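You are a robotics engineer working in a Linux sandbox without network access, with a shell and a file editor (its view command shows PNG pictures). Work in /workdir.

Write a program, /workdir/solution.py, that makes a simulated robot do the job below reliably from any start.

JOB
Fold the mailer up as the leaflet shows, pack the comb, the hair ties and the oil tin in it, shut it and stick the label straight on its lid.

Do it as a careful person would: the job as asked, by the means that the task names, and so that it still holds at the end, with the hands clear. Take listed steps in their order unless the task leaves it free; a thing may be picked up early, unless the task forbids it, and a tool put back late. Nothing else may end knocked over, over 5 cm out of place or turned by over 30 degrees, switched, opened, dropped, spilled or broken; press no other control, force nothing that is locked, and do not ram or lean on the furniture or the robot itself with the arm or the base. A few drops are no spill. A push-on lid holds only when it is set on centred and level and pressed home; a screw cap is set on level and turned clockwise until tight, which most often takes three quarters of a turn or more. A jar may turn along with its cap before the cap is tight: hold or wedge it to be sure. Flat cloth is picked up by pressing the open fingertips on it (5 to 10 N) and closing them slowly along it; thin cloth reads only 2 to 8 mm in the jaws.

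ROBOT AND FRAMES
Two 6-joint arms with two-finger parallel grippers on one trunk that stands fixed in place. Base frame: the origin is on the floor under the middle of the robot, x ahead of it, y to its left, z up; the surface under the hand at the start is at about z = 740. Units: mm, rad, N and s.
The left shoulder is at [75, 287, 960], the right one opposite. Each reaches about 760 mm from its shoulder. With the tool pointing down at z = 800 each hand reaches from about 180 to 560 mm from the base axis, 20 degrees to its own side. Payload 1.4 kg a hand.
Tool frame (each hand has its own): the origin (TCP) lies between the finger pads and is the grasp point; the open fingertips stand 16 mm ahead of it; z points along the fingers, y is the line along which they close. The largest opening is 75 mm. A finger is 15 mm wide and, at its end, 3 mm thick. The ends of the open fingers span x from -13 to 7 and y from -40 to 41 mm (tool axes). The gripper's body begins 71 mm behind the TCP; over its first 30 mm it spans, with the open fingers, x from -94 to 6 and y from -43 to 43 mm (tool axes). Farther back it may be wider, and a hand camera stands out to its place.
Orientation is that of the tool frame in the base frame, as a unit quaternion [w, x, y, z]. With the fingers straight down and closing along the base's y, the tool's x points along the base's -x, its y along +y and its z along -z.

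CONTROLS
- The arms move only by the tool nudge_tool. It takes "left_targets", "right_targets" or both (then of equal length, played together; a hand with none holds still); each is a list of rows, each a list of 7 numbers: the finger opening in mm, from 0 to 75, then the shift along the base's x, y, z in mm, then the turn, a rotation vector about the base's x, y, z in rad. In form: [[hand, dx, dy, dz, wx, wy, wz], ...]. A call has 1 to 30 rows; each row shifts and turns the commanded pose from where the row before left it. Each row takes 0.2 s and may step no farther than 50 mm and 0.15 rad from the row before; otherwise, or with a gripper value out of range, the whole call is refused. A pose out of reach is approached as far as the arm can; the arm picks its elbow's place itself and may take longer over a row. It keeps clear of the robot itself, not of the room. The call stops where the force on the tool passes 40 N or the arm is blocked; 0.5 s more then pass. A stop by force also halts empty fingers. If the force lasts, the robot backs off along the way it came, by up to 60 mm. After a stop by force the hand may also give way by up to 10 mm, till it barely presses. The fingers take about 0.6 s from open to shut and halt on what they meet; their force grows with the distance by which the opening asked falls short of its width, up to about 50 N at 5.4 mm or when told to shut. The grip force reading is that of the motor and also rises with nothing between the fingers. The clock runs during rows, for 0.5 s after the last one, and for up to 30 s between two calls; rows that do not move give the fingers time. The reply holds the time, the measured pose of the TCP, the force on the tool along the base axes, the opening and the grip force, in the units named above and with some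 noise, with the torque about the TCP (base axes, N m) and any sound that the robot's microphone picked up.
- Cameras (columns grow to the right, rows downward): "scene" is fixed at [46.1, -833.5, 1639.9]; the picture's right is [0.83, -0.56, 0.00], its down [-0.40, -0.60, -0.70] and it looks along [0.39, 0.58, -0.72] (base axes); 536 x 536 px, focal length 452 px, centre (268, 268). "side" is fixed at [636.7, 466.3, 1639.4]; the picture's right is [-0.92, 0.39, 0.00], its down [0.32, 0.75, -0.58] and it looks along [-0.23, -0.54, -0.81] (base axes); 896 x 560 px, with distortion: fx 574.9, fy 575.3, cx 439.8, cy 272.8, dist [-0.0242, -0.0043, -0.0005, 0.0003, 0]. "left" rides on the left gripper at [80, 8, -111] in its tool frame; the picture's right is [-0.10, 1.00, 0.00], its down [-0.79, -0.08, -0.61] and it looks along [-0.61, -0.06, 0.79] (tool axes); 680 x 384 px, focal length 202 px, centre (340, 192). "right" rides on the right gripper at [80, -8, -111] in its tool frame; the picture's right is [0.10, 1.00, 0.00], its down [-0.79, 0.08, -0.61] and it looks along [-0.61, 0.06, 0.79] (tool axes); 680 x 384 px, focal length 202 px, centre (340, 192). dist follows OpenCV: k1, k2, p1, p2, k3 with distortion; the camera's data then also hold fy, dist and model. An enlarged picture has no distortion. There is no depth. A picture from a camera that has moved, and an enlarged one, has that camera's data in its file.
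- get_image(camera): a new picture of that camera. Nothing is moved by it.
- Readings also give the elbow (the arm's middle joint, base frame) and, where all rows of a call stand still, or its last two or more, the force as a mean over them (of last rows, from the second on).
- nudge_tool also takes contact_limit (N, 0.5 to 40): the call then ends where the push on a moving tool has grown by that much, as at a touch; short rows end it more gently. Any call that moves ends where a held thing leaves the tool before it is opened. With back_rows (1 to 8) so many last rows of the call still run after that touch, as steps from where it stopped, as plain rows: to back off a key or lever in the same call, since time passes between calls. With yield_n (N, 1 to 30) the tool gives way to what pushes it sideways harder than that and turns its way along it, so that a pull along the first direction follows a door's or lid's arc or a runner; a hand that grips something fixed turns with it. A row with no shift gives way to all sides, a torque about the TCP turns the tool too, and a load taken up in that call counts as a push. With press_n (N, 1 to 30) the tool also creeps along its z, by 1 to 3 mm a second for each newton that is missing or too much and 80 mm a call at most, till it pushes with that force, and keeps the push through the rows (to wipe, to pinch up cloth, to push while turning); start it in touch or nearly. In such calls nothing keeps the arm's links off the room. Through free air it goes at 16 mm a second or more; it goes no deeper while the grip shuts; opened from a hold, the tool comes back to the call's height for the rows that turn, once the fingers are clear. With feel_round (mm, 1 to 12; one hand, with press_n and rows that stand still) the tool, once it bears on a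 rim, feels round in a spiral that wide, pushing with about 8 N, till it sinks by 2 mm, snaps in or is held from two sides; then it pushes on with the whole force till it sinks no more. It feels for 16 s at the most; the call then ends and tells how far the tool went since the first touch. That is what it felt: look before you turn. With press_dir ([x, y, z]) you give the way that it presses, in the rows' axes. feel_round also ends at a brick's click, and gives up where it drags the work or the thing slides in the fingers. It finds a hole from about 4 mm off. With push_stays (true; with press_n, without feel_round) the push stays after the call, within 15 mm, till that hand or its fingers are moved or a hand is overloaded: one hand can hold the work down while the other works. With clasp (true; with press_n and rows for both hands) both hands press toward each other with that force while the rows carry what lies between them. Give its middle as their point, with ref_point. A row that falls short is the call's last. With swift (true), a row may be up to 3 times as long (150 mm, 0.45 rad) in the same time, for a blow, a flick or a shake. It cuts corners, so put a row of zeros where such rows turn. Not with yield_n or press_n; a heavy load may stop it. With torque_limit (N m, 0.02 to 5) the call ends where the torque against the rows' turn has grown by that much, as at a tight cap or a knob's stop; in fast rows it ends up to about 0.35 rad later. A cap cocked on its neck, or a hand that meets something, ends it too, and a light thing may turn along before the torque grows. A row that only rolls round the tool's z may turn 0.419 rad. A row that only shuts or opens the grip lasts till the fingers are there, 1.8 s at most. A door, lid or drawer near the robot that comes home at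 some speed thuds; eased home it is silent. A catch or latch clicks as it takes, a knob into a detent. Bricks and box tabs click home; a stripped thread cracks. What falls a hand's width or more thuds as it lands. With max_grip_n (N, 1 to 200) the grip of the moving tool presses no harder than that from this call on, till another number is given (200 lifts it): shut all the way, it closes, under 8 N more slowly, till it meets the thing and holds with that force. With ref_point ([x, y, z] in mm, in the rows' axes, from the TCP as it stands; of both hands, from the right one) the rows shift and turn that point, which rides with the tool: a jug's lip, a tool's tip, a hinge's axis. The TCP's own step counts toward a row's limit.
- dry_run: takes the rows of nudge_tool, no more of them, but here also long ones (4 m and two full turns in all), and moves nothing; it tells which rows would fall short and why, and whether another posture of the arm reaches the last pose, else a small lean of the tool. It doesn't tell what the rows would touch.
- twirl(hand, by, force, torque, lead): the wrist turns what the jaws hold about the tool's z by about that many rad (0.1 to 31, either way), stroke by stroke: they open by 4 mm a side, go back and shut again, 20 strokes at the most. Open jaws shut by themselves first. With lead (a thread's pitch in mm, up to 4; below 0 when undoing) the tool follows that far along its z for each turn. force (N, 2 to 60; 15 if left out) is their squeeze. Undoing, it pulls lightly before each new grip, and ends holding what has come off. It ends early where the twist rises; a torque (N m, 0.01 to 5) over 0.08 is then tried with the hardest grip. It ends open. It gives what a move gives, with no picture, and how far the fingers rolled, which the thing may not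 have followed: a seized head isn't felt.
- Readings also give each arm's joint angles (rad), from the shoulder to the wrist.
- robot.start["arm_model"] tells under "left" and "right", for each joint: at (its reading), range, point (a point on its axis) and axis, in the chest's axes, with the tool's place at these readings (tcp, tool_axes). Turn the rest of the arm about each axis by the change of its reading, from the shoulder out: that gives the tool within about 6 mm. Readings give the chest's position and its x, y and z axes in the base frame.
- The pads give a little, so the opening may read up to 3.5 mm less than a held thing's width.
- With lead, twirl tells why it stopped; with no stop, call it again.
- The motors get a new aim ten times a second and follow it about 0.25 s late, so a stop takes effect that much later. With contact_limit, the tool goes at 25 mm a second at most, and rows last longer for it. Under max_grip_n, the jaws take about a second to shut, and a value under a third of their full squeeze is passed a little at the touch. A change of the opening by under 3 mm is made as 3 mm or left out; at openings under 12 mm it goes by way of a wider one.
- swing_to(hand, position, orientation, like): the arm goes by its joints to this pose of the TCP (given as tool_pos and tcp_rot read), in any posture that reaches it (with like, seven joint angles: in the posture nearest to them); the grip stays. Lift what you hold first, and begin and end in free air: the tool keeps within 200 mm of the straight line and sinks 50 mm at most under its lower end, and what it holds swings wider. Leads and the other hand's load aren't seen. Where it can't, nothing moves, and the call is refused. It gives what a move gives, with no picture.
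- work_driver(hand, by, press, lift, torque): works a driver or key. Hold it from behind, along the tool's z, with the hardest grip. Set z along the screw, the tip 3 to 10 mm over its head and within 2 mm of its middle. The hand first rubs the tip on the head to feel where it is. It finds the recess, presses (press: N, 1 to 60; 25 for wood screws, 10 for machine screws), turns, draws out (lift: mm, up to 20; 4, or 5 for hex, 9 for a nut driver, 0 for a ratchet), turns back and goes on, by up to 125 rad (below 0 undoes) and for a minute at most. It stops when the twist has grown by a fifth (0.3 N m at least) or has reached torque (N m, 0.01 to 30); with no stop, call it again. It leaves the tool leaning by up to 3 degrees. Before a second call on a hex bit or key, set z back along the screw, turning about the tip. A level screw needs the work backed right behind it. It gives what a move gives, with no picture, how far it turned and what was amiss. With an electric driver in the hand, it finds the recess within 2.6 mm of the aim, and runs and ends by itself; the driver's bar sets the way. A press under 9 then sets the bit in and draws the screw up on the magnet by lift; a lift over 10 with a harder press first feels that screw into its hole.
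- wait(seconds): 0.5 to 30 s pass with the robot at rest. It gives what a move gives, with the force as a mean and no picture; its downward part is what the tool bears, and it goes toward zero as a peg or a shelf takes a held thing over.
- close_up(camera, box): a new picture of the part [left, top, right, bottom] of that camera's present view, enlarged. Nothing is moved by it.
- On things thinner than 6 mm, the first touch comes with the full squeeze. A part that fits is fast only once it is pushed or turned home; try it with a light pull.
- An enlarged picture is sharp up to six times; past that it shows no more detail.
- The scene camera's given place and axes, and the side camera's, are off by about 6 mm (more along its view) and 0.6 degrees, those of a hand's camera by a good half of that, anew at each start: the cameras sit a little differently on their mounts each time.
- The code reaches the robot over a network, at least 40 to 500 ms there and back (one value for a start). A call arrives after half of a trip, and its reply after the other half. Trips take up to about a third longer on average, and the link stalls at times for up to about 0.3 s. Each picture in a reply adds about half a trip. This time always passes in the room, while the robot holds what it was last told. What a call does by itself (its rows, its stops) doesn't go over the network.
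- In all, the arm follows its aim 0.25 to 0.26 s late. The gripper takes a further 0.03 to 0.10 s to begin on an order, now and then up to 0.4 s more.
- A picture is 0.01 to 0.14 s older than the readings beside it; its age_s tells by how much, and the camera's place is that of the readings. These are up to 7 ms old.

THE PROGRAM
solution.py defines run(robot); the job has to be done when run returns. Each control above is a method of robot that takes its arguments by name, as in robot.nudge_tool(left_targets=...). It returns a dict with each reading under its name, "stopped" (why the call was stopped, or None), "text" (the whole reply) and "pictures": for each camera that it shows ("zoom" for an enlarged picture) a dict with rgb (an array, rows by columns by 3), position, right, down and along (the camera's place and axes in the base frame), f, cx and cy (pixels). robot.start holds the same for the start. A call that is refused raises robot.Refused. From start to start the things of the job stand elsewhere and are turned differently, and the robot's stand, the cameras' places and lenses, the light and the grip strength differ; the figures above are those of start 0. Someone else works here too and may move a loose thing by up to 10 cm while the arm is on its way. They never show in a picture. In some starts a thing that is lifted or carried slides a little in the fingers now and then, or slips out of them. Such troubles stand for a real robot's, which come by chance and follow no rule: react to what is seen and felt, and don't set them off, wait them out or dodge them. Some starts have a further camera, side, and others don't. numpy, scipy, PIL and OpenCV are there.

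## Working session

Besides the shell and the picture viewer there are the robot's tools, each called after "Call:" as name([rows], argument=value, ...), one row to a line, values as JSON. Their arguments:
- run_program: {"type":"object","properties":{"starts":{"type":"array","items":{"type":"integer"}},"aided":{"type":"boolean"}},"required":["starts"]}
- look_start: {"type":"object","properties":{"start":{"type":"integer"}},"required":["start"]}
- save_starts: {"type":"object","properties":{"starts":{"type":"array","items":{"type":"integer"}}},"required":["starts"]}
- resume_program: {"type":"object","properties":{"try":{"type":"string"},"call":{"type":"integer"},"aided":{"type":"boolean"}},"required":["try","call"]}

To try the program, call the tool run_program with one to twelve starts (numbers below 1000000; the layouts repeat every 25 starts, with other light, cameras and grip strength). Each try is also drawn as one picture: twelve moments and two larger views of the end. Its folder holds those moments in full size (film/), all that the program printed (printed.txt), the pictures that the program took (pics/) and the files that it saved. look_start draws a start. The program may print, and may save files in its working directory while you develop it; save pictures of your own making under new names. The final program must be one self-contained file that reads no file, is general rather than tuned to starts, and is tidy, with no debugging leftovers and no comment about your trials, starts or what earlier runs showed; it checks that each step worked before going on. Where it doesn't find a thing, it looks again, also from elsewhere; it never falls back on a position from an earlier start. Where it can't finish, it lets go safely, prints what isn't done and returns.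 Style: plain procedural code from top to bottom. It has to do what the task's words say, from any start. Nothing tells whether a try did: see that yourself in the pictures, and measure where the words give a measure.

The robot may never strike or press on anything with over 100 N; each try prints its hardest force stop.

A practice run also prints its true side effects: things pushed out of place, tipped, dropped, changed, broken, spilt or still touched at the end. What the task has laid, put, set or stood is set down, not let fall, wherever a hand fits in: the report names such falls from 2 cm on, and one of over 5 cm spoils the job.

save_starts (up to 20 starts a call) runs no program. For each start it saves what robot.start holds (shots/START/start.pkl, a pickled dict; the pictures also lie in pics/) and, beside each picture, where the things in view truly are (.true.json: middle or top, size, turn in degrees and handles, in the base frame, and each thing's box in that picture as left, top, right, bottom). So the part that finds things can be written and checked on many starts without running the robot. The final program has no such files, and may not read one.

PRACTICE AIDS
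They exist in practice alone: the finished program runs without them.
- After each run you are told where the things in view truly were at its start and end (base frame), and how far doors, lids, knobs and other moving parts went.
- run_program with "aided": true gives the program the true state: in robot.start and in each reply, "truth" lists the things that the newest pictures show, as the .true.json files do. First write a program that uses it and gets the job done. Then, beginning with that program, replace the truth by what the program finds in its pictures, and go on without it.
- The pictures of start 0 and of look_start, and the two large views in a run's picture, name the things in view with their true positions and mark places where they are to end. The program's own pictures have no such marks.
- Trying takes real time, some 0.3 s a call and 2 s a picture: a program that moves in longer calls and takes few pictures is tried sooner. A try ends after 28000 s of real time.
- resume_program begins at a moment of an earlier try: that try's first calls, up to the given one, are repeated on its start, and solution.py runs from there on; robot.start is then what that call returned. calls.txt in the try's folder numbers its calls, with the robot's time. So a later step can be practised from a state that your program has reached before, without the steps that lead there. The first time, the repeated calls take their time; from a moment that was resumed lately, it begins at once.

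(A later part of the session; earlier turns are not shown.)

```bash
cd /workdir; cat dev/kin.py dev/box.py dev/mot.py
```

```text
import numpy as np, cv2, pickle, time, re
from scipy.spatial.transform import Rotation as Rot
A=lambda *v: np.array(v[0] if len(v)==1 else v,float)
def rot(v): return cv2.Rodrigues(np.asarray(v,float).reshape(3,1))[0]
def rvec(R): return Rot.from_matrix(R).as_rotvec()
def qmat(q): return Rot.from_quat([q[1],q[2],q[3],q[0]]).as_matrix()
def unit(v): v=np.asarray(v,float); return v/np.linalg.norm(v)
def T(R=None,p=(0,0,0)):
    M=np.eye(4)
    if R is not None: M[:3,:3]=R
    M[:3,3]=p; return M
def Rz(deg): return rot([0,0,np.radians(deg)])
def Ry(deg): return rot([0,np.radians(deg),0])
def Rx(deg): return rot([np.radians(deg),0,0])
DOWN=np.diag([-1.,1,-1])
J=[0,1,3,4,5,6]
def make_arm(start,h):
    m=start['arm_model'][h]; C=A(start['chest position'])
    U,_,V=np.linalg.svd(A(m['tool_axes']).T)
    return dict(at=A(m['at'])[J],lo=A(m['range'])[J,0],hi=A(m['range'])[J,1],pt=A(m['point'])[J]+C,ax=A([unit(m['axis'][j]) for j in J]),tool=T(U@V,A(m['tcp'])+C))
def fk(arm,q,full=False):
    M=np.eye(4); P=[];X=[]
    for i in range(6):
        P.append(M[:3,:3]@arm['pt'][i]+M[:3,3]); X.append(M[:3,:3]@arm['ax'][i])
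        R=rot(arm['ax'][i]*(q[i]-arm['at'][i])); M=M@T(R,arm['pt'][i]-R@arm['pt'][i])
    M=M@arm['tool']
    return (M,A(P),A(X)) if full else M
def jac(arm,q):
    M,P,X=fk(arm,q,True)
    return M,np.vstack([np.cross(X,M[:3,3]-P).T,X.T])
def ik(arm,G,q,offset=0,margin=0.03,n=40):
    q=A(q).copy(); W=A(1,1,1,200,200,200)
    for _ in range(n):
        M,Jm=jac(arm,q); e=np.r_[G[:3,3]-M[:3,3],rvec(G[:3,:3]@M[:3,:3].T)]*W
        if np.linalg.norm(e)<0.2: break
        Jw=Jm*W[:,None]; d=np.linalg.solve(Jw.T@Jw+25*np.eye(6),Jw.T@e)
        q=np.clip(q+d*min(1,0.4/np.abs(d).max()),arm['lo']+offset+margin,arm['hi']+offset-margin)
    return q,np.linalg.norm(e)
def pose(r,h): return T(qmat(r[h+'_tcp_rot']),r[h+'_tool_pos'])
EAR=A([(95,62),(146,62),(150.5,67),(150.5,106),(127,120),(95,122)])
def quad(x0,x1,y0,y1): return A([(x0,y0),(x1,y0),(x1,y1),(x0,y1)])
PANELS={'base':(None,(0,0),(1,0),quad(-98.3,98.3,-59,59)),
 'front':('base',(0,-59),(0,-1),quad(-95,95,-124,-59)),
 'back':('base',(0,59),(0,1),quad(-95,95,59,124)),
 'lid':('back',(0,124),(0,1),quad(-87.2,87.2,124,238.6)),
 'flap':('lid',(0,238.6),(0,1),A([(83.2,238.6),(83.2,275),(76,292),(63,297),(-63,297),(-76,292),(-83.2,275),(-83.2,238.6)]))}
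for s in (1,-1):
    PANELS['front ear',s]=('front',(95*s,0),(s,0),EAR*(s,-1))
    PANELS['back ear',s]=('back',(95*s,0),(s,0),EAR*(s,1))
    PANELS['outer',s]=('base',(98.3*s,0),(s,0),quad(98.3*s,163.3*s,-60.5,60.5))
    PANELS['top',s]=(('outer',s),(163.3*s,0),(s,0),quad(163.3*s,170.2*s,-58,58))
    PANELS['inner',s]=(('top',s),(170.2*s,0),(s,0),A([(170.2,-58),(234.5,-53),(234.5,53),(170.2,58)])*(s,1))
    PANELS['wing',s]=('lid',(87.2*s,0),(s,0),A([(87.2,126),(105,130),(119,139),(134,157),(144,174),(144,212),(87.2,231)])*(s,1))
def panel_frame(name,bends):
    parent,at,out,_=PANELS[name]
    if parent is None: return np.eye(4)
    R=rot(A(out[1],-out[0],0)*np.radians(bends.get(name,0))); o=A(*at,1.5)
    return panel_frame(parent,bends)@T(R,o-R@o)
def on(name,bends,x,y,z=1.5): return (panel_frame(name,bends)@[x,y,z,1])[:3]
HANDS=('left','right')
SIDE={'left':-1,'right':1}
OTHER={'left':'right','right':'left'}
TABLE=740.
TIP=A(0,0,16)
BIAS=np.radians([0.1,-0.1,-0.25,0.05,0.08,0.08])
PLAY=np.radians([0.14,0.07,0.05,0.05,0.12,0.05])
STIFF=A(80,80,80,10,10,10)*1000
ARM={}; S={}
def band(a,q):
    """Joint friction, as the angle by which each joint trails its command."""
    M,P,X=fk(a,q,True)
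    mass=[(1,(P[1]+P[2])/2,1.5),(2,(P[2]+P[3])/2,1.0),(3,(P[3]+P[4])/2,0.45),(4,P[5],0.4),(5,(M@[-35,0,-100,1])[:3],0.7)]
    load=A([abs(sum(m*(X[j,1]*(p-P[j])[0]-X[j,0]*(p-P[j])[1]) for k,p,m in mass if k>=j)) for j in range(6)])*0.00981
    return np.radians(A(0.3,0.3,0.35,0.72,0.55,0.55)+A(0,0.11,0.11,0.22,0.1,0)*load)
def setup(robot):
    S.update(robot=robot,r=robot.start,sounds=[])
    for h in HANDS:
        a=ARM[h]=make_arm(robot.start,h); G=pose(robot.start,h)
        a.update(cmd=G,q=a['at'].copy(),qd=a['at'].copy(),lead=np.zeros(6),extra=np.zeros(6),w=75.,sent=75.,push=np.zeros(3),pivot=TIP,lost=False,cal=np.zeros(18))
        a['cam']=np.linalg.inv(G)@cam_T(robot.start['pictures'][h])
def true_fk(h,q,cal=None):
    a=ARM[h]; c=a['cal'] if cal is None else cal; R=rot(np.radians(c[9:12])); o=a['pt'][0]
    return T(R,o-R@o+c[6:9])@fk(a,q+np.radians(c[:6]))
def true_ik(h,G,q):
    a=ARM[h]; c=a['cal']; R=rot(np.radians(c[9:12])); o=a['pt'][0]; dq=np.radians(c[:6])
    q,e=ik(a,np.linalg.inv(T(R,o-R@o+c[6:9]))@G,q+dq,dq)
    return q-dq,e
def mount(h,cal=None):
    c=ARM[h]['cal'] if cal is None else cal
    return ARM[h]['cam']@T(rot(np.radians(c[15:18])),c[12:15])
def here(h): return true_fk(h,ARM[h]['q'])
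def aim(h): return true_fk(h,ARM[h]['qd'])
def pt(M,p): return np.asarray(p,float)@M[:3,:3].T+M[:3,3]
def mix(Ma,Mb,t,pivot=TIP):
    R=rot(rvec(Mb[:3,:3]@Ma[:3,:3].T)*t)@Ma[:3,:3]
    return T(R,pt(Ma,pivot)*(1-t)+pt(Mb,pivot)*t-R@pivot)
def gap(Ma,Mb): return np.linalg.norm(Ma[:3,3]-Mb[:3,3]),np.linalg.norm(rvec(Mb[:3,:3]@Ma[:3,:3].T))
def take(r):
    S['r']=r
    for h in HANDS: ARM[h]['q']=A(r[h+'_joint angles'])[J]
    note(r) #dbg
def state(h): a=ARM[h]; return a['qd'],a['w'],a['push'],a['pivot']
def rows_to(states):
    """Rows that take the hands to these states (joints, opening, push, its point), allowing for friction and load."""
    steps={}
    for h,(q,w,push,pivot) in states.items():
        a=ARM[h]; b=band(a,q)
        a['extra']*=np.exp(-np.abs(q-a['qd'])/0.03)
        a.update(lead=np.clip(a['lead']+8*(q-a['qd'])/b,-1,1),qd=q,push=push,pivot=pivot)
        if abs(w-a['sent'])>=3 or w==a['w']: a['sent']=w
        M,P,X=fk(a,q,True); give=np.cross(X,pt(M,pivot)-P)@push/STIFF
        G=fk(a,np.clip(q+a['lead']*b+BIAS+a['extra']+give,a['lo']+0.012,a['hi']-0.012))
        steps[h]=np.r_[G[:3,3]-a['cmd'][:3,3],rvec(G[:3,:3]@a['cmd'][:3,:3].T)]; a.update(cmd=G,w=w)
    k=int(max(max(np.linalg.norm(s[:3])/49,np.linalg.norm(s[3:])/0.147) for s in steps.values()))+1
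    return [{h:[float(ARM[h]['sent']),*map(float,s/k)] for h,s in steps.items()}]*k
def play(tracks,rest=2,**limits):
    """Plays the hands' tracks of states. After a jolt has stopped them, it takes them up again, twice at most."""
    count=max(map(len,tracks.values()))+rest; i=jolts=0; rows=[]
    while i<count or rows:
        while i<count and len(rows)<30:
            rows+=[(i,row) for row in rows_to({h:t[min(i,len(t)-1)] for h,t in tracks.items()})]; i+=1
        sent,rows=rows[:30],rows[30:]
        r=S['robot'].nudge_tool(**{h+'_targets':[row[h] for _,row in sent] for h in tracks},**limits); take(r)
        short=re.search(r'out of reach[^\n]*?row (\d+)',r['text'])
        if not r['stopped'] and not short: continue
        found=short or re.search(r'row (\d+)',r['stopped']); k=min(int(found[1]),len(sent)) if found else len(sent)
        idle={h:[state(h)] for h in HANDS if h not in tracks}
        for h in HANDS if r['stopped'] else tracks:
            a=ARM[h]; G=pose(r,h)
            if not r['stopped']:
                G=a['cmd'].copy(); a['lost']=True
                for _,row in reversed(sent[k:]+rows): G=T(rot(row[h][4:]).T@G[:3,:3],G[:3,3]-row[h][1:4])
            a.update(cmd=G,qd=a['q'].copy(),lead=np.zeros(6),extra=np.zeros(6),push=np.zeros(3))
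        jolts+=1
        if jolts>2 or 'contact_limit' in limits: return False
        i=sent[k-1][0]; rows=[]
        if r['stopped']: tracks={**tracks,**idle}
        else: i=min(i+1,count-1)
        for t in (0.25,0.5,0.75) if r['stopped'] else ():
            now={h:v[min(i,len(v)-1)] for h,v in tracks.items()}
            rows+=[(i,row) for row in rows_to({h:(ARM[h]['q']+(q-ARM[h]['q'])*t,w,push*t,pivot) for h,(q,w,push,pivot) in now.items()})]
    return True
def way(G,w=None,push=(0,0,0),pivot=TIP):
    """A waypoint: tool pose, opening, force to bear with, and the tool point that travels straight."""
    return dict(G=G,w=w,push=A(push),pivot=A(pivot))
def move(speed=30,rest=2,limits={},**paths):
    """Moves the hands through their waypoints, at so many mm a row."""
    paths={h:[way(aim(h),ARM[h]['w'],ARM[h]['push'])]+(p if isinstance(p,list) else [p]) for h,p in paths.items()}
    tracks={h:[] for h in paths}; count=max(map(len,paths.values()))
    for p in paths.values(): p+=[p[-1]]*(count-len(p))
    for i in range(count-1):
        n=1
        for p in paths.values():
            a,b=p[i],p[i+1]; b=p[i+1]=dict(b,w=a['w'] if b['w'] is None else b['w'])
            far=np.linalg.norm(pt(a['G'],b['pivot'])-pt(b['G'],b['pivot']))
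            n=max(n,int(np.ceil(max(far/speed,gap(a['G'],b['G'])[1]/min(0.12,speed*0.008),np.linalg.norm(a['push']-b['push'])/4))))
        for h,p in paths.items():
            a,b=p[i],p[i+1]
            for t in np.arange(1,n+1)/n:
                q,e=true_ik(h,mix(a['G'],b['G'],t,b['pivot']),tracks[h][-1][0] if tracks[h] else ARM[h]['qd'])
                tracks[h].append((q,a['w']+(b['w']-a['w'])*t,a['push']+(b['push']-a['push'])*t,b['pivot']))
            if e>2: say('IK short',h,e,b['G'][:3,3],np.degrees(q)) #dbg
    return play(tracks,rest,**limits)
def solve(h,G):
    """Joint angles for a pose, elbow up, and what is left of the miss."""
    best=None
    for seed in [ARM[h]['qd']]+[A(0.7,0.7,1.3,0.8,1.57,roll) for roll in (0.7,-1.5,1.9)]:
        q,e=true_ik(h,G,seed)
        if best is None or e<best[1]: best=q,e
        if e<1: break
    return best
def resync(h):
    """After a row has fallen short, puts the commanded pose back where it is reckoned to be."""
    a=ARM[h]
    if not a['lost']: return
    G=fk(a,a['q']); x,y,z,w=Rot.from_matrix(G[:3,:3]).as_quat()
    try: take(S['robot'].swing_to(hand=h,position=G[:3,3].tolist(),orientation=[w,x,y,z],like=list(S['r'][h+'_joint angles'])))
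    except S['robot'].Refused: return
    a.update(cmd=G,qd=a['q'].copy(),lead=np.zeros(6),extra=np.zeros(6),lost=False)
def swing(rest=1,**goals):
    """Goes joint by joint to a waypoint in free air."""
    for h in goals: resync(h)
    ends={h:solve(h,g['G']) for h,g in goals.items()}; n=1
    for h,(q,e) in ends.items():
        if e>2: say('IK short',h,e,goals[h]['G'][:3,3],np.degrees(q)) #dbg
        n=max(n,int(np.ceil(max((np.abs(q-ARM[h]['qd'])/A(.08,.08,.1,.13,.13,.14)).max(),gap(aim(h),goals[h]['G'])[0]/40))))
    play({h:[(ARM[h]['qd']+(q-ARM[h]['qd'])*t,ARM[h]['w'] if goals[h]['w'] is None else goals[h]['w'],np.zeros(3),TIP) for t in np.arange(1,n+1)/n] for h,(q,e) in ends.items()},rest)
    for h in goals: ARM[h]['lost']|=bool(gap(here(h),aim(h))[0]>8)
    if any(ARM[h]['lost'] for h in goals):
        say('RESYNC',[gap(here(h),aim(h))[0] for h in goals]) #dbg
        for h in goals: resync(h)
        move(**goals)
def grip(h,w,force=200,rest=4):
    a=ARM[h]; play({h:[(a['qd'],w,a['push'],a['pivot'])]},rest,max_grip_n=force)
    return S['r'][h+'_width']
def trim(*hands,tol=1.2,tries=3):
    """Works off what friction has left between the hands and their aims."""
    for _ in range(tries):
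        off=[h for h in hands if gap(here(h),aim(h))[0]>tol]
        if not off: return
        for h in off:
            a=ARM[h]; e=a['qd']-a['q']; big=np.abs(e)>np.radians([0.08,0.1,0.1,0.2,0.25,0.4])
            a['extra']=np.where(big,np.where(e*a['lead']>0,a['extra']+0.8*e,0),a['extra']); a['lead']=np.where(big,np.sign(e),a['lead'])
        play({h:[state(h)] for h in off},2)
def tool(z,x):
    z=unit(z); x=unit(A(x)-z*(z@A(x))); return A([x,np.cross(z,x),z]).T
def lean(azimuth,tilt):
    """The direction that points to this azimuth, so many degrees off straight down."""
    a,t=np.radians([azimuth,tilt]); return A(np.cos(a)*np.sin(t),np.sin(a)*np.sin(t),-np.cos(t))
def toward(azimuth): return lean(azimuth,90)
def hand(F,p,z,x,w=0,finger=None,push=(0,0,0)):
    """A waypoint in frame F, which may be mirrored: fingertips at p, pointing along z, camera toward x.
    With finger, the fingertip that lies toward that direction goes to p."""
    R=tool(F[:3,:3]@A(z),F[:3,:3]@A(x)); pivot=TIP
    if finger is not None: pivot=A(0,np.sign(R[:,1]@F[:3,:3]@A(finger))*w/2,16)
    return way(T(R,pt(F,p)-R@pivot),w,F[:3,:3]@A(push),pivot)
def shifted(wp,by,**changes): return dict(wp,G=T(None,by)@wp['G'],**{'push':np.zeros(3),**changes})
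def rise(by,speed=25,*hands):
    move(speed,0,**{h:way(T(None,(0,0,by))@aim(h)) for h in hands})
WORLD=T(None,(0,0,TABLE))
def mirror(B,s): return B@np.diag([s,1,1,1.])
```

```bash
cd /workdir; cat dev/s1.py dev/e12.py dev/dbg.py tools/mk.sh tools/out.sh tools/blob.py
```

```text
REST={'left':way(T(Rz(-20)@DOWN,(300,330,960))),'right':way(T(Rz(20)@DOWN,(280,-300,960)))}
def slide(B1,pl,pr,N=5,cams=(120,240),az=90):
    B=S['B']; P=dict(left=pl,right=pr)
    def at(B,h,z,F=(0,0,0)): s=SIDE[h]; return hand(WORLD,pt(B,(*P[h],z))-(0,0,TABLE),lean(az*s,15),toward(cams[s>0]),0,push=F)
    def drag(h,t):
        Ba,Bb=mix(B,B1,t-0.05,np.zeros(3)),mix(B,B1,t,np.zeros(3))
        return at(Bb,h,3,0.7*N*unit(pt(Bb,(*P[h],0))-pt(Ba,(*P[h],0)))-(0,0,N))
    swing(**{h:at(B,h,90) for h in HANDS})
    move(12,2,**{h:[at(B,h,6),at(B,h,3,(0,0,-N))] for h in HANDS})
    move(8,3,**{h:[drag(h,t) for t in np.linspace(0,1,6)] for h in HANDS})
    S['B']=B1
    move(15,0,**{h:[at(B1,h,4),at(B1,h,100)] for h in HANDS})
    S['B']=truthB(); say(S['B'][:3,3],TRUTH['mailer']['yaw'])
def anchor(h,F,p,z,x,w=0,force=15):
    g=hand(F,(*p,3),z,x,w); swing(**{h:shifted(g,(0,0,80))})
    move(15,0,**{h:shifted(g,(0,0,7))}); move(3,1,**{h:[g,dict(g,push=A(0,0,-force))]}); rep('anchor',h)
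def look(tag=''):
    S['B']=truthB(); return S['B']
def lever(h,F,edge,out,x,top,N=12,G=13):
    """One finger bears on the card, the other takes the edge by friction, and the hand rolls about the first."""
    f=-toward(out); p=A(edge)+67*f[:2]
    def at(l,w=75,push=N): return hand(F,(*(p-f[:2]*(75-max(w,60))/2),3),lean(out,l),toward(x),w,finger=f,push=(0,0,-push))
    g=at(-5.5,75,0)
    swing(**{h:shifted(g,(0,0,50))}); move(12,2,**{h:shifted(g,(0,0,11))}); trim(h)
    move(3,0,**{h:[g,at(-5.5),at(-4.5)]})
    move(3,4,dict(max_grip_n=G),**{h:[dict(at(-4.5),w=w) for w in range(72,44,-3)]}); w=S['r'][h+'_width']; rep('shut',h)
    move(1,1,dict(max_grip_n=G),**{h:dict(at(1,w),w=0)}); w=S['r'][h+'_width']; rep('slow',h)
    if w>40: move(5,1,dict(max_grip_n=G),**{h:dict(at(top,w),w=0)})
    held=S['r'][h+'_width']>40
    if held: hold(7)
    rep('rolled',h); w=min(75,S['r'][h+'_width']+8); grip(h,w,200,0)
    move(8,0,**{h:[way(mix(aim(h),g['G'],0.15,g['pivot']),w,pivot=g['pivot']),shifted(g,(0,0,50),w=75)]}); rep('up',h)
    return held
CREASE=0.021
def hinge(name):
    """The crease's length, and its place and outward direction on the flat blank."""
    _,at,out,poly=PANELS[name]; along=poly@A(out[1],-out[0]); return np.ptp(along),A(at),A(out)
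def against(B,name,bends,p,angle,z,x,rest=0,w=0,finger=None):
    """The waypoint that holds a panel at this angle, with the tips on its outer face at p."""
    length,at,out=hinge(name); F=panel_frame(name,{**bends,name:angle})
    force=CREASE*length*np.clip(angle-rest,0,0.4*angle+8.4)/((A(p)-at)@out)
    return hand(B,pt(F,(*p,-2.5)),z,x,w,finger,F[:3,2]*force)
def sprung(angle): return 0.59*angle
def hold(seconds): take(S['robot'].wait(seconds=seconds))
def overbend(h,B,name,p,plan,cam,rest,top,press=0,secs=8):
    plan=A(plan)
    def at(a,rest,extra=0):
        az,tilt=(np.interp(a,plan[:,0],plan[:,i]) for i in (1,2))
        g=against(B,name,{},p,a,lean(az,tilt),toward(az+cam),rest)
        return dict(g,push=g['push']-A(0,0,extra+0.5*np.linalg.norm(g['push'])*np.clip((a-60)/30,0,1)))
    move(6,1,**{h:[at(a,rest) for a in np.linspace(plan[0,0],top,9)]}); rep('top',h)
    if press: move(6,2,**{h:at(top+4,rest,press)}); rep('press',h)
    hold(secs); rep('held',h)
    rest=sprung(top)
    move(10,1,**{h:[at(a,rest) for a in np.linspace(top,rest-15,7)[1:]]}); rep('back',h)
def tpose(n):
    t=TRUTH[n]; return S['off']@T(Rz(t['yaw']),(*t['centre'][:2],740))
def carry(n,width,to,tilt,yaw):
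    h='left'
    for _ in range(2):
        F=tpose(n); az=0 if F[0,0]>0 else 180
        if n=='oil tin': F=T(Rz(-10),F[:3,3]); az=0
        g=hand(F,(0,0,5),lean(az,tilt),toward(az+180),75)
        swing(left=shifted(g,(0,0,90)))
    move(12,3,left=g); grip(h,0,15,6); rep('got',h)
    rise(70,20,h); p=hand(T(Rz(yaw),(*to,740)),(0,0,4),lean(0,tilt),toward(180),0)
    move(left=shifted(p,(0,0,70))); move(10,2,left=p); grip(h,75); rise(90,25,h)
def lift_off(*hands,by=70):
    move(8,0,**{h:way(T(None,(0,0,4))@aim(h)) for h in hands}); rise(by,20,*hands)
def station(x,y,yaw): return T(Rz(yaw),(x,y,TABLE))
def between(B0,B1,t): return mix(B0,B1,np.clip(t,0,1),np.zeros(3))
def raise_front():
    for i in range(3):
        if lever('left',look(),(0,-124),-90,180,46): break
    anchor('left',look(),(50,40),lean(-50,30),toward(180),0,18); B=look()
    def f(p): return hand(B,p,lean(85,30),toward(-5),0)
    def g(a,rest=24): return against(B,'front',{},(78,-116),a,lean(85,30+a/9),toward(-5),rest)
    swing(right=f((78,-129,70))); move(10,1,right=[f((78,-129,18)),f((78,-117,18))]); rep('under','right')
    for a in (40,60,80,100): move(6,1,right=[g(a-10),g(a)]); rep('push %d'%a,'right')
    hold(4); move(10,0,right=[g(a,60) for a in (80,60,45)]+[f((78,-125,35)),f((85,-125,100))]); lift_off('left'); swing(right=REST['right']); rep('off','right')
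    mark('A2')
    finish_front()
def finish_front():
    h='left'; B=look(); B1=station(340,70,-42); B2=station(365,50,-55)
    def p(B,a,w=0,r=40,down=0): g=hand(B@panel_frame('front',{'front':a}),(25,-59-r,1.5),(0,1,0),(-1,0,0),w); return dict(g,push=A(0,0,-down))
    swing(left=p(B,60,50,105)); move(10,2,left=p(B,60,50)); rep('round',h); grip(h,0,200,3); rep('pinch',h)
    S['B']=B1
    move(8,1,left=[p(between(B,B1,(a-60)/50),a,down=max(0,a-90)/12) for a in (75,90,105,120,135)]); rep('135',h)
    move(5,2,left=p(B1,146,down=7)); rep('146',h); hold(7); rep('held',h)
    S['B']=B2
    move(8,2,left=[p(B1,135,down=3),p(B1,115,down=1),p(B1,90),p(B2,88)]); rep('back',h)
    grip(h,40,200,1); move(15,0,left=p(B2,88,40,110)); rep('off',h)
def wall(F,w=0,down=0,up=0):
    """Holds the front wall near the end that is away from the work."""
    return shifted(hand(F,(-58,-59,42),lean(0,22),toward(180),w),(0,0,up),push=A(0,0,-down))
def take_wall(h):
    swing(**{OTHER[h]:REST[OTHER[h]]}); F=mirror(look(),-SIDE[h]); swing(**{h:wall(F,44,up=60)}); move(12,2,**{h:wall(F,44)}); grip(h,0,200,2); rep('wall',h)
def leave_wall(h):
    move(8,0,**{h:way(aim(h))}); grip(h,44,200,1); rise(70,20,h)
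def drag(h,B1):
    B=look(); move(12,2,**{h:[wall(mirror(between(B,B1,t),-SIDE[h]),up=1) for t in (0.25,0.5,0.75,1)]}); S['B']=B1; rep('dragged',h)
def tipped(F,angle,edge): return F@T(None,(-edge,0,0))@T(Ry(-angle))@T(None,(edge,0,0))
def raise_back():
    h='left'; take_wall('right'); F=mirror(look(),-1); U=tipped(F,8,150)
    def pinch(F,th,phi,tw,w=0,out=0): return hand(F@panel_frame(('wing',1),{'back':th,('wing',1):phi}),(120+out,193,1.5),Rz(tw)@A(-1,0,0),Rz(tw)@A(0,-1,0),w)
    move(8,1,right=wall(U)); rep('tipped','right')
    g=hand(U,(122,193,4),lean(180,73),toward(-90),40)
    swing(left=shifted(g,F[:3,0]*50+(0,0,60))); move(12,2,left=[shifted(g,F[:3,0]*45+(0,0,8)),g]); rep('round',h); grip(h,0,15,3); rep('pinch',h)
    move(8,1,right=wall(F),left=pinch(F,8,22,0)); rep('down',h); leave_wall('right')
    anchor('right',look(),(-58,20),lean(152,36),toward(-5),0,22); F=mirror(look(),-1)
    def pull(th,phi,tw,rest=0):
        g=pinch(F,th,phi,tw); M=F@panel_frame('back',{'back':th})
        return dict(g,push=M[:3,2]*np.clip((th-rest)*0.06,0,2.6),pivot=pt(np.linalg.inv(g['G'])@M,(120,124,1.5)))
    for k in ((30,16,0),(45,10,7),(60,5,15),(75,0,22),(90,-2,28)): move(8,1,left=pull(*k)); rep('pull %d'%k[0],h)
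    hold(5); rep('raised',h)
    move(8,1,left=[pull(70,2,20,50),pull(50,6,10,50)]); grip(h,30,200,1); move(10,1,left=pinch(F,50,6,10,30,60)); rep('let go',h); lift_off('right',by=90)
    need('back wall',30,70); mark('B2')
    finish_back()
def finish_back():
    h='left'
    anchor('right',look(),(199,-8),lean(0,0),toward(-90),58,25); B=look()
    move(15,0,left=[hand(B,p,lean(az,t),toward(az-90),0) for p,az,t in (((-190,150,60),-10,65),((-170,140,24),-10,62))])
    move(10,1,left=[hand(B,p,lean(az,t),toward(az-90)-(0,0,dip),0) for p,az,t,dip in (((-110,130,24),-25,62,.2),((-40,118,28),-40,65,.45),((55,104,32),-50,66,.45))]); rep('under',h)
    plan=A((45,-50,66,.45),(60,-50,64,.3),(75,-52,60,.1),(90,-50,55,0),(110,-45,45,0),(130,-45,35,0),(150,-45,25,0))
    def g(a,rest=44,down=0):
        az,tilt,dip=(np.interp(a,plan[:,0],plan[:,i]) for i in (1,2,3))
        g=against(B,'back',{},(55,116),a,lean(az,tilt),toward(az-90)-(0,0,dip),rest)
        return dict(g,push=g['push']-A(0,0,down+np.interp(a,(60,90,120),(0,1.2,0))))
    for a in (60,80,100,120,139): move(6,1,left=[g(a-10),g(a,down=max(0,a-110)/12)]); rep('push %d'%a,h)
    move(6,2,left=g(143,down=13)); rep('press',h); hold(8); rep('held',h)
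    move(10,1,left=[g(a,85) for a in (130,115,100,85,70)]); rep('back',h)
    move(15,0,left=hand(B,(-150,140,60),lean(-25,60),toward(-115),0)); rise(120,30,h); lift_off('right'); rep('done',h)
    swing(**REST); need('back wall',75,100)
WALLS={'front':90,'back':86}
EARS={'back':(42,25,((-22,205,55,0),(10,205,58,0),(45,195,56,0),(80,175,50,0),(115,160,48,-10),(150,150,48,-15))),
      'front':(40,38,((-30,155,40,0),(10,160,42,0),(45,170,45,0),(80,180,45,0),(115,185,45,0),(150,190,42,0)))}
def fold_ear(h,n):
    F=mirror(look(),SIDE[h]); r,u,plan=EARS[n]; plan=A(plan)
    def f(a,rest=0,out=0):
        az,tilt,cam=(np.interp(a,plan[:,0],plan[:,i]) for i in (1,2,3))
        return against(F,(n+' ear',1),WALLS,(95+r+out,(59+u)*(1 if n=='back' else -1)),a,lean(az,tilt),toward(cam),rest)
    a0=plan[0,0]
    swing(**{h:shifted(f(a0,out=45),(0,0,70))}); move(12,1,**{h:[shifted(f(a0,out=40),(0,0,15)),f(a0)]}); rep('at',h)
    for a in (45,90,120,143): move(7,1,**{h:[f(a-22),f(a)]}); rep('%s %d'%(n,a),h)
    hold(7); rep('held',h)
    move(10,0,**{h:[f(a,88) for a in (130,110,90,75)]+[shifted(f(75,88),F[:3,0]*40+(0,0,50))]}); rep('off',h)
CURL=((8,8,50,12),(20,25,50,12),(35,45,42,12),(50,60,25,25),(65,70,5,60),(78,85,0,75),(86,105,0,75),(88,122,0,66),(89,140,0,45),(90,160,0,26),(90,180,0,12))
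def roll_side(h,edge):
    o=OTHER[h]; F=mirror(look(),SIDE[h]); R=Rx(15)
    def f(a,b,t,w):
        bends={('outer',1):a,('top',1):b/2,('inner',1):b/2}; M=panel_frame(('inner',1),bends)
        return hand(F,pt(M,(222,-15,-2)),R@lean(180,t),R@toward(-90),w,(-1,0,1),M[:3,2]*min(1.5,b/50))
    move(8,1,**{o:wall(tipped(F,np.degrees(50/(234+edge)),edge))}); rep('tipped',o)
    g=f(*CURL[0]); swing(**{h:shifted(g,F[:3,0]*35+(0,0,70))}); move(12,2,**{h:[shifted(g,F[:3,0]*30),g]}); rep('under',h)
    move(8,1,**{o:wall(F,down=10)}); rep('down',h)
    for i,k in enumerate(CURL[1:]):
        move(6,1,**{h:f(*k)}); rep('curl %d %d'%k[:2],h)
        if i==7: mark('L'+h[0])
    lock(h,f)
def lock(h,f):
    g=f(90,180,0,12)
    move(3,3,dict(max_grip_n=6),**{h:dict(g,w=0,push=A(0,0,0))}); rep('light',h)
    for d in (4,8,12): move(3,2,**{h:dict(g,w=0,push=A(0,0,-d))}); rep('down %d'%d,h)
    grip(h,0,200,5); rep('squeezed',h); both()
    grip(h,40,200,2); rise(90,15,h); rep('off',h)
def run(robot):
    resume(robot,BLOB)
    raise_back(); mark('C')
    take_wall('left'); drag('left',station(370,110,-90)); mark('D')
    fold_ear('right','back'); fold_ear('right','front'); mark('E')
    roll_side('right',150); both(); mark('F')
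    dump()
np.set_printoptions(suppress=True,linewidth=200,precision=1)
LOG=[]; TRACE=[]; TRUTH={}
def say(*a):
    with open('out.txt','a') as f: print('%d/%.0f'%(S.get('calls',0),S['r']['clock']),*[np.round(x,1) if isinstance(x,(np.ndarray,float)) else x for x in a],file=f)
def note(r):
    S['calls']=S.get('calls',0)+1
    for t in r.get('truth') or []: TRUTH[t['name']]=dict(t,at=S['calls'])
    if r.get('stopped'): say('STOPPED',r['stopped'][:200])
    x=[l for l in r['text'].split('\n') if not l.startswith(('clock','left_','right_','chest','stops so far','stopped in','left joints','right joints','truth'))]
    if x and 'left_width' in r:
        say('TEXT',x); S['bad']=S.get('bad',0)+1
        if S['bad']>8: dump(); raise SystemExit
def short(n): return ''.join(w[0] for w in n.split()[1:]) if n!='mailer lid' else 'lid'
def angles(): return ' '.join('%s%s%.0f'%(short(n),'=' if t['at']==S['calls'] else '~',t['now']) for n,t in sorted(TRUTH.items()) if 'now' in t and abs(t['now'])>1)
def truthB():
    t=TRUTH['mailer']; return S['off']@T(Rz(t['yaw']),(*t['centre'][:2],740))
def rep(tag,h,finger=None):
    I=np.linalg.inv(S['B']); p=TIP; t=I@truthB() if 'mailer' in TRUTH else np.eye(4)
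    say(tag,h[0],'tip',pt(I@here(h),p),'err',pt(I@here(h),p)-pt(I@aim(h),p),'F',I[:3,:3]@A(S['r'][h+'_ft_force']),'w',S['r'][h+'_width'],S['r'][h+'_finger_force'],'r',np.degrees(I[:3,:3]@rvec(here(h)[:3,:3]@aim(h)[:3,:3].T)),'B',A(t[0,3],t[1,3],np.degrees(np.arctan2(t[1,0],t[0,0]))).round(),angles())
def shot(cam,box=None,tag=''):
    r=S['robot'].close_up(camera=cam,box=[int(v) for v in box]) if box is not None else S['robot'].get_image(camera=cam)
    note(r); p=r['pictures']['zoom' if box is not None else cam]
    LOG.append(dict(cam=cam,tag=tag,p=p,r={k:v for k,v in S['r'].items() if k.startswith(('left_','right_','clock'))},truth=r.get('truth'),lead={h:ARM[h]['lead'].copy() for h in HANDS}))
    return p
def zoom(cam,P,rad,tag=''):
    p=S['pics'][cam]; u,z=proj(p,cam_T(p),A(P)); r=rad*p['f']/z; H,Wd=p['rgb'].shape[:2]
    return shot(cam,[max(0,u[0]-r),max(0,u[1]-r),min(Wd,u[0]+r),min(H,u[1]+r)],tag)
def both(tag=''):
    for c in ('scene','side'): zoom(c,pt(S['B'],(0,0,60)),260,tag)
def need(name,lo,hi):
    t=TRUTH['mailer '+name]
    if not lo<=t['now']<=hi and t['at']>S['calls']-8: say('NEED',name,t['now']); both(); dump(); raise SystemExit
def mark(name):
    say('MARK',name)
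    st={k:v for k,v in S.items() if k not in('robot','r','pics')}
    pics={c:dict(p,rgb=np.zeros(p['rgb'].shape[:2]+(0,))) for c,p in S['pics'].items()}
    pickle.dump((ARM,st,TRUTH,pics),open('mark_%s.pkl'%name,'wb'))
def resume(robot,blob):
    import base64
    arm,st,tr,pics=pickle.loads(base64.b64decode(blob)); ARM.update(arm); [ARM[h].setdefault('lost',False) for h in HANDS]; S.update(st,robot=robot,r=robot.start,pics=pics); TRUTH.update(tr)
def dump(): pickle.dump(LOG,open('log.pkl','wb'))
def begin22(robot):
    setup(robot); S['pics']=robot.start['pictures']; S['calls']=-1; note(robot.start); S['B']=B0
    for h in HANDS: ARM[h]['cal']=A(CAL[h])
    S['off']=np.eye(4); S['off']=B0@np.linalg.inv(truthB())
cd /workdir; cat dev/kin.py dev/vis0.py dev/box.py dev/mot.py dev/cal22.py dev/dbg.py "$@" > solution.py; python3 -m py_compile solution.py
cd /workdir; d=$(ls -d runs/* | tail -1); echo $d; cut -c1-${1:-230} $d/out.txt | sed 's/  */ /g; s/\[ /[/g'; ls $d/pics/*zoom.png >/dev/null 2>&1 && python3 tools/mont.py view/a.png ${2:-4} ${3:-420} $(ls $d/pics/*zoom.png | tail -${4:-8})
import sys,base64,glob
d=glob.glob(f'/workdir/runs/{int(sys.argv[1]):03d}_*')[0]
open('/workdir/dev/blob.py','w').write('BLOB=%r\n'%base64.b64encode(open(f'{d}/mark_{sys.argv[2]}.pkl','rb').read()).decode())
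print(d,[l for l in open(d+'/out.txt') if 'MARK '+sys.argv[2] in l])
```

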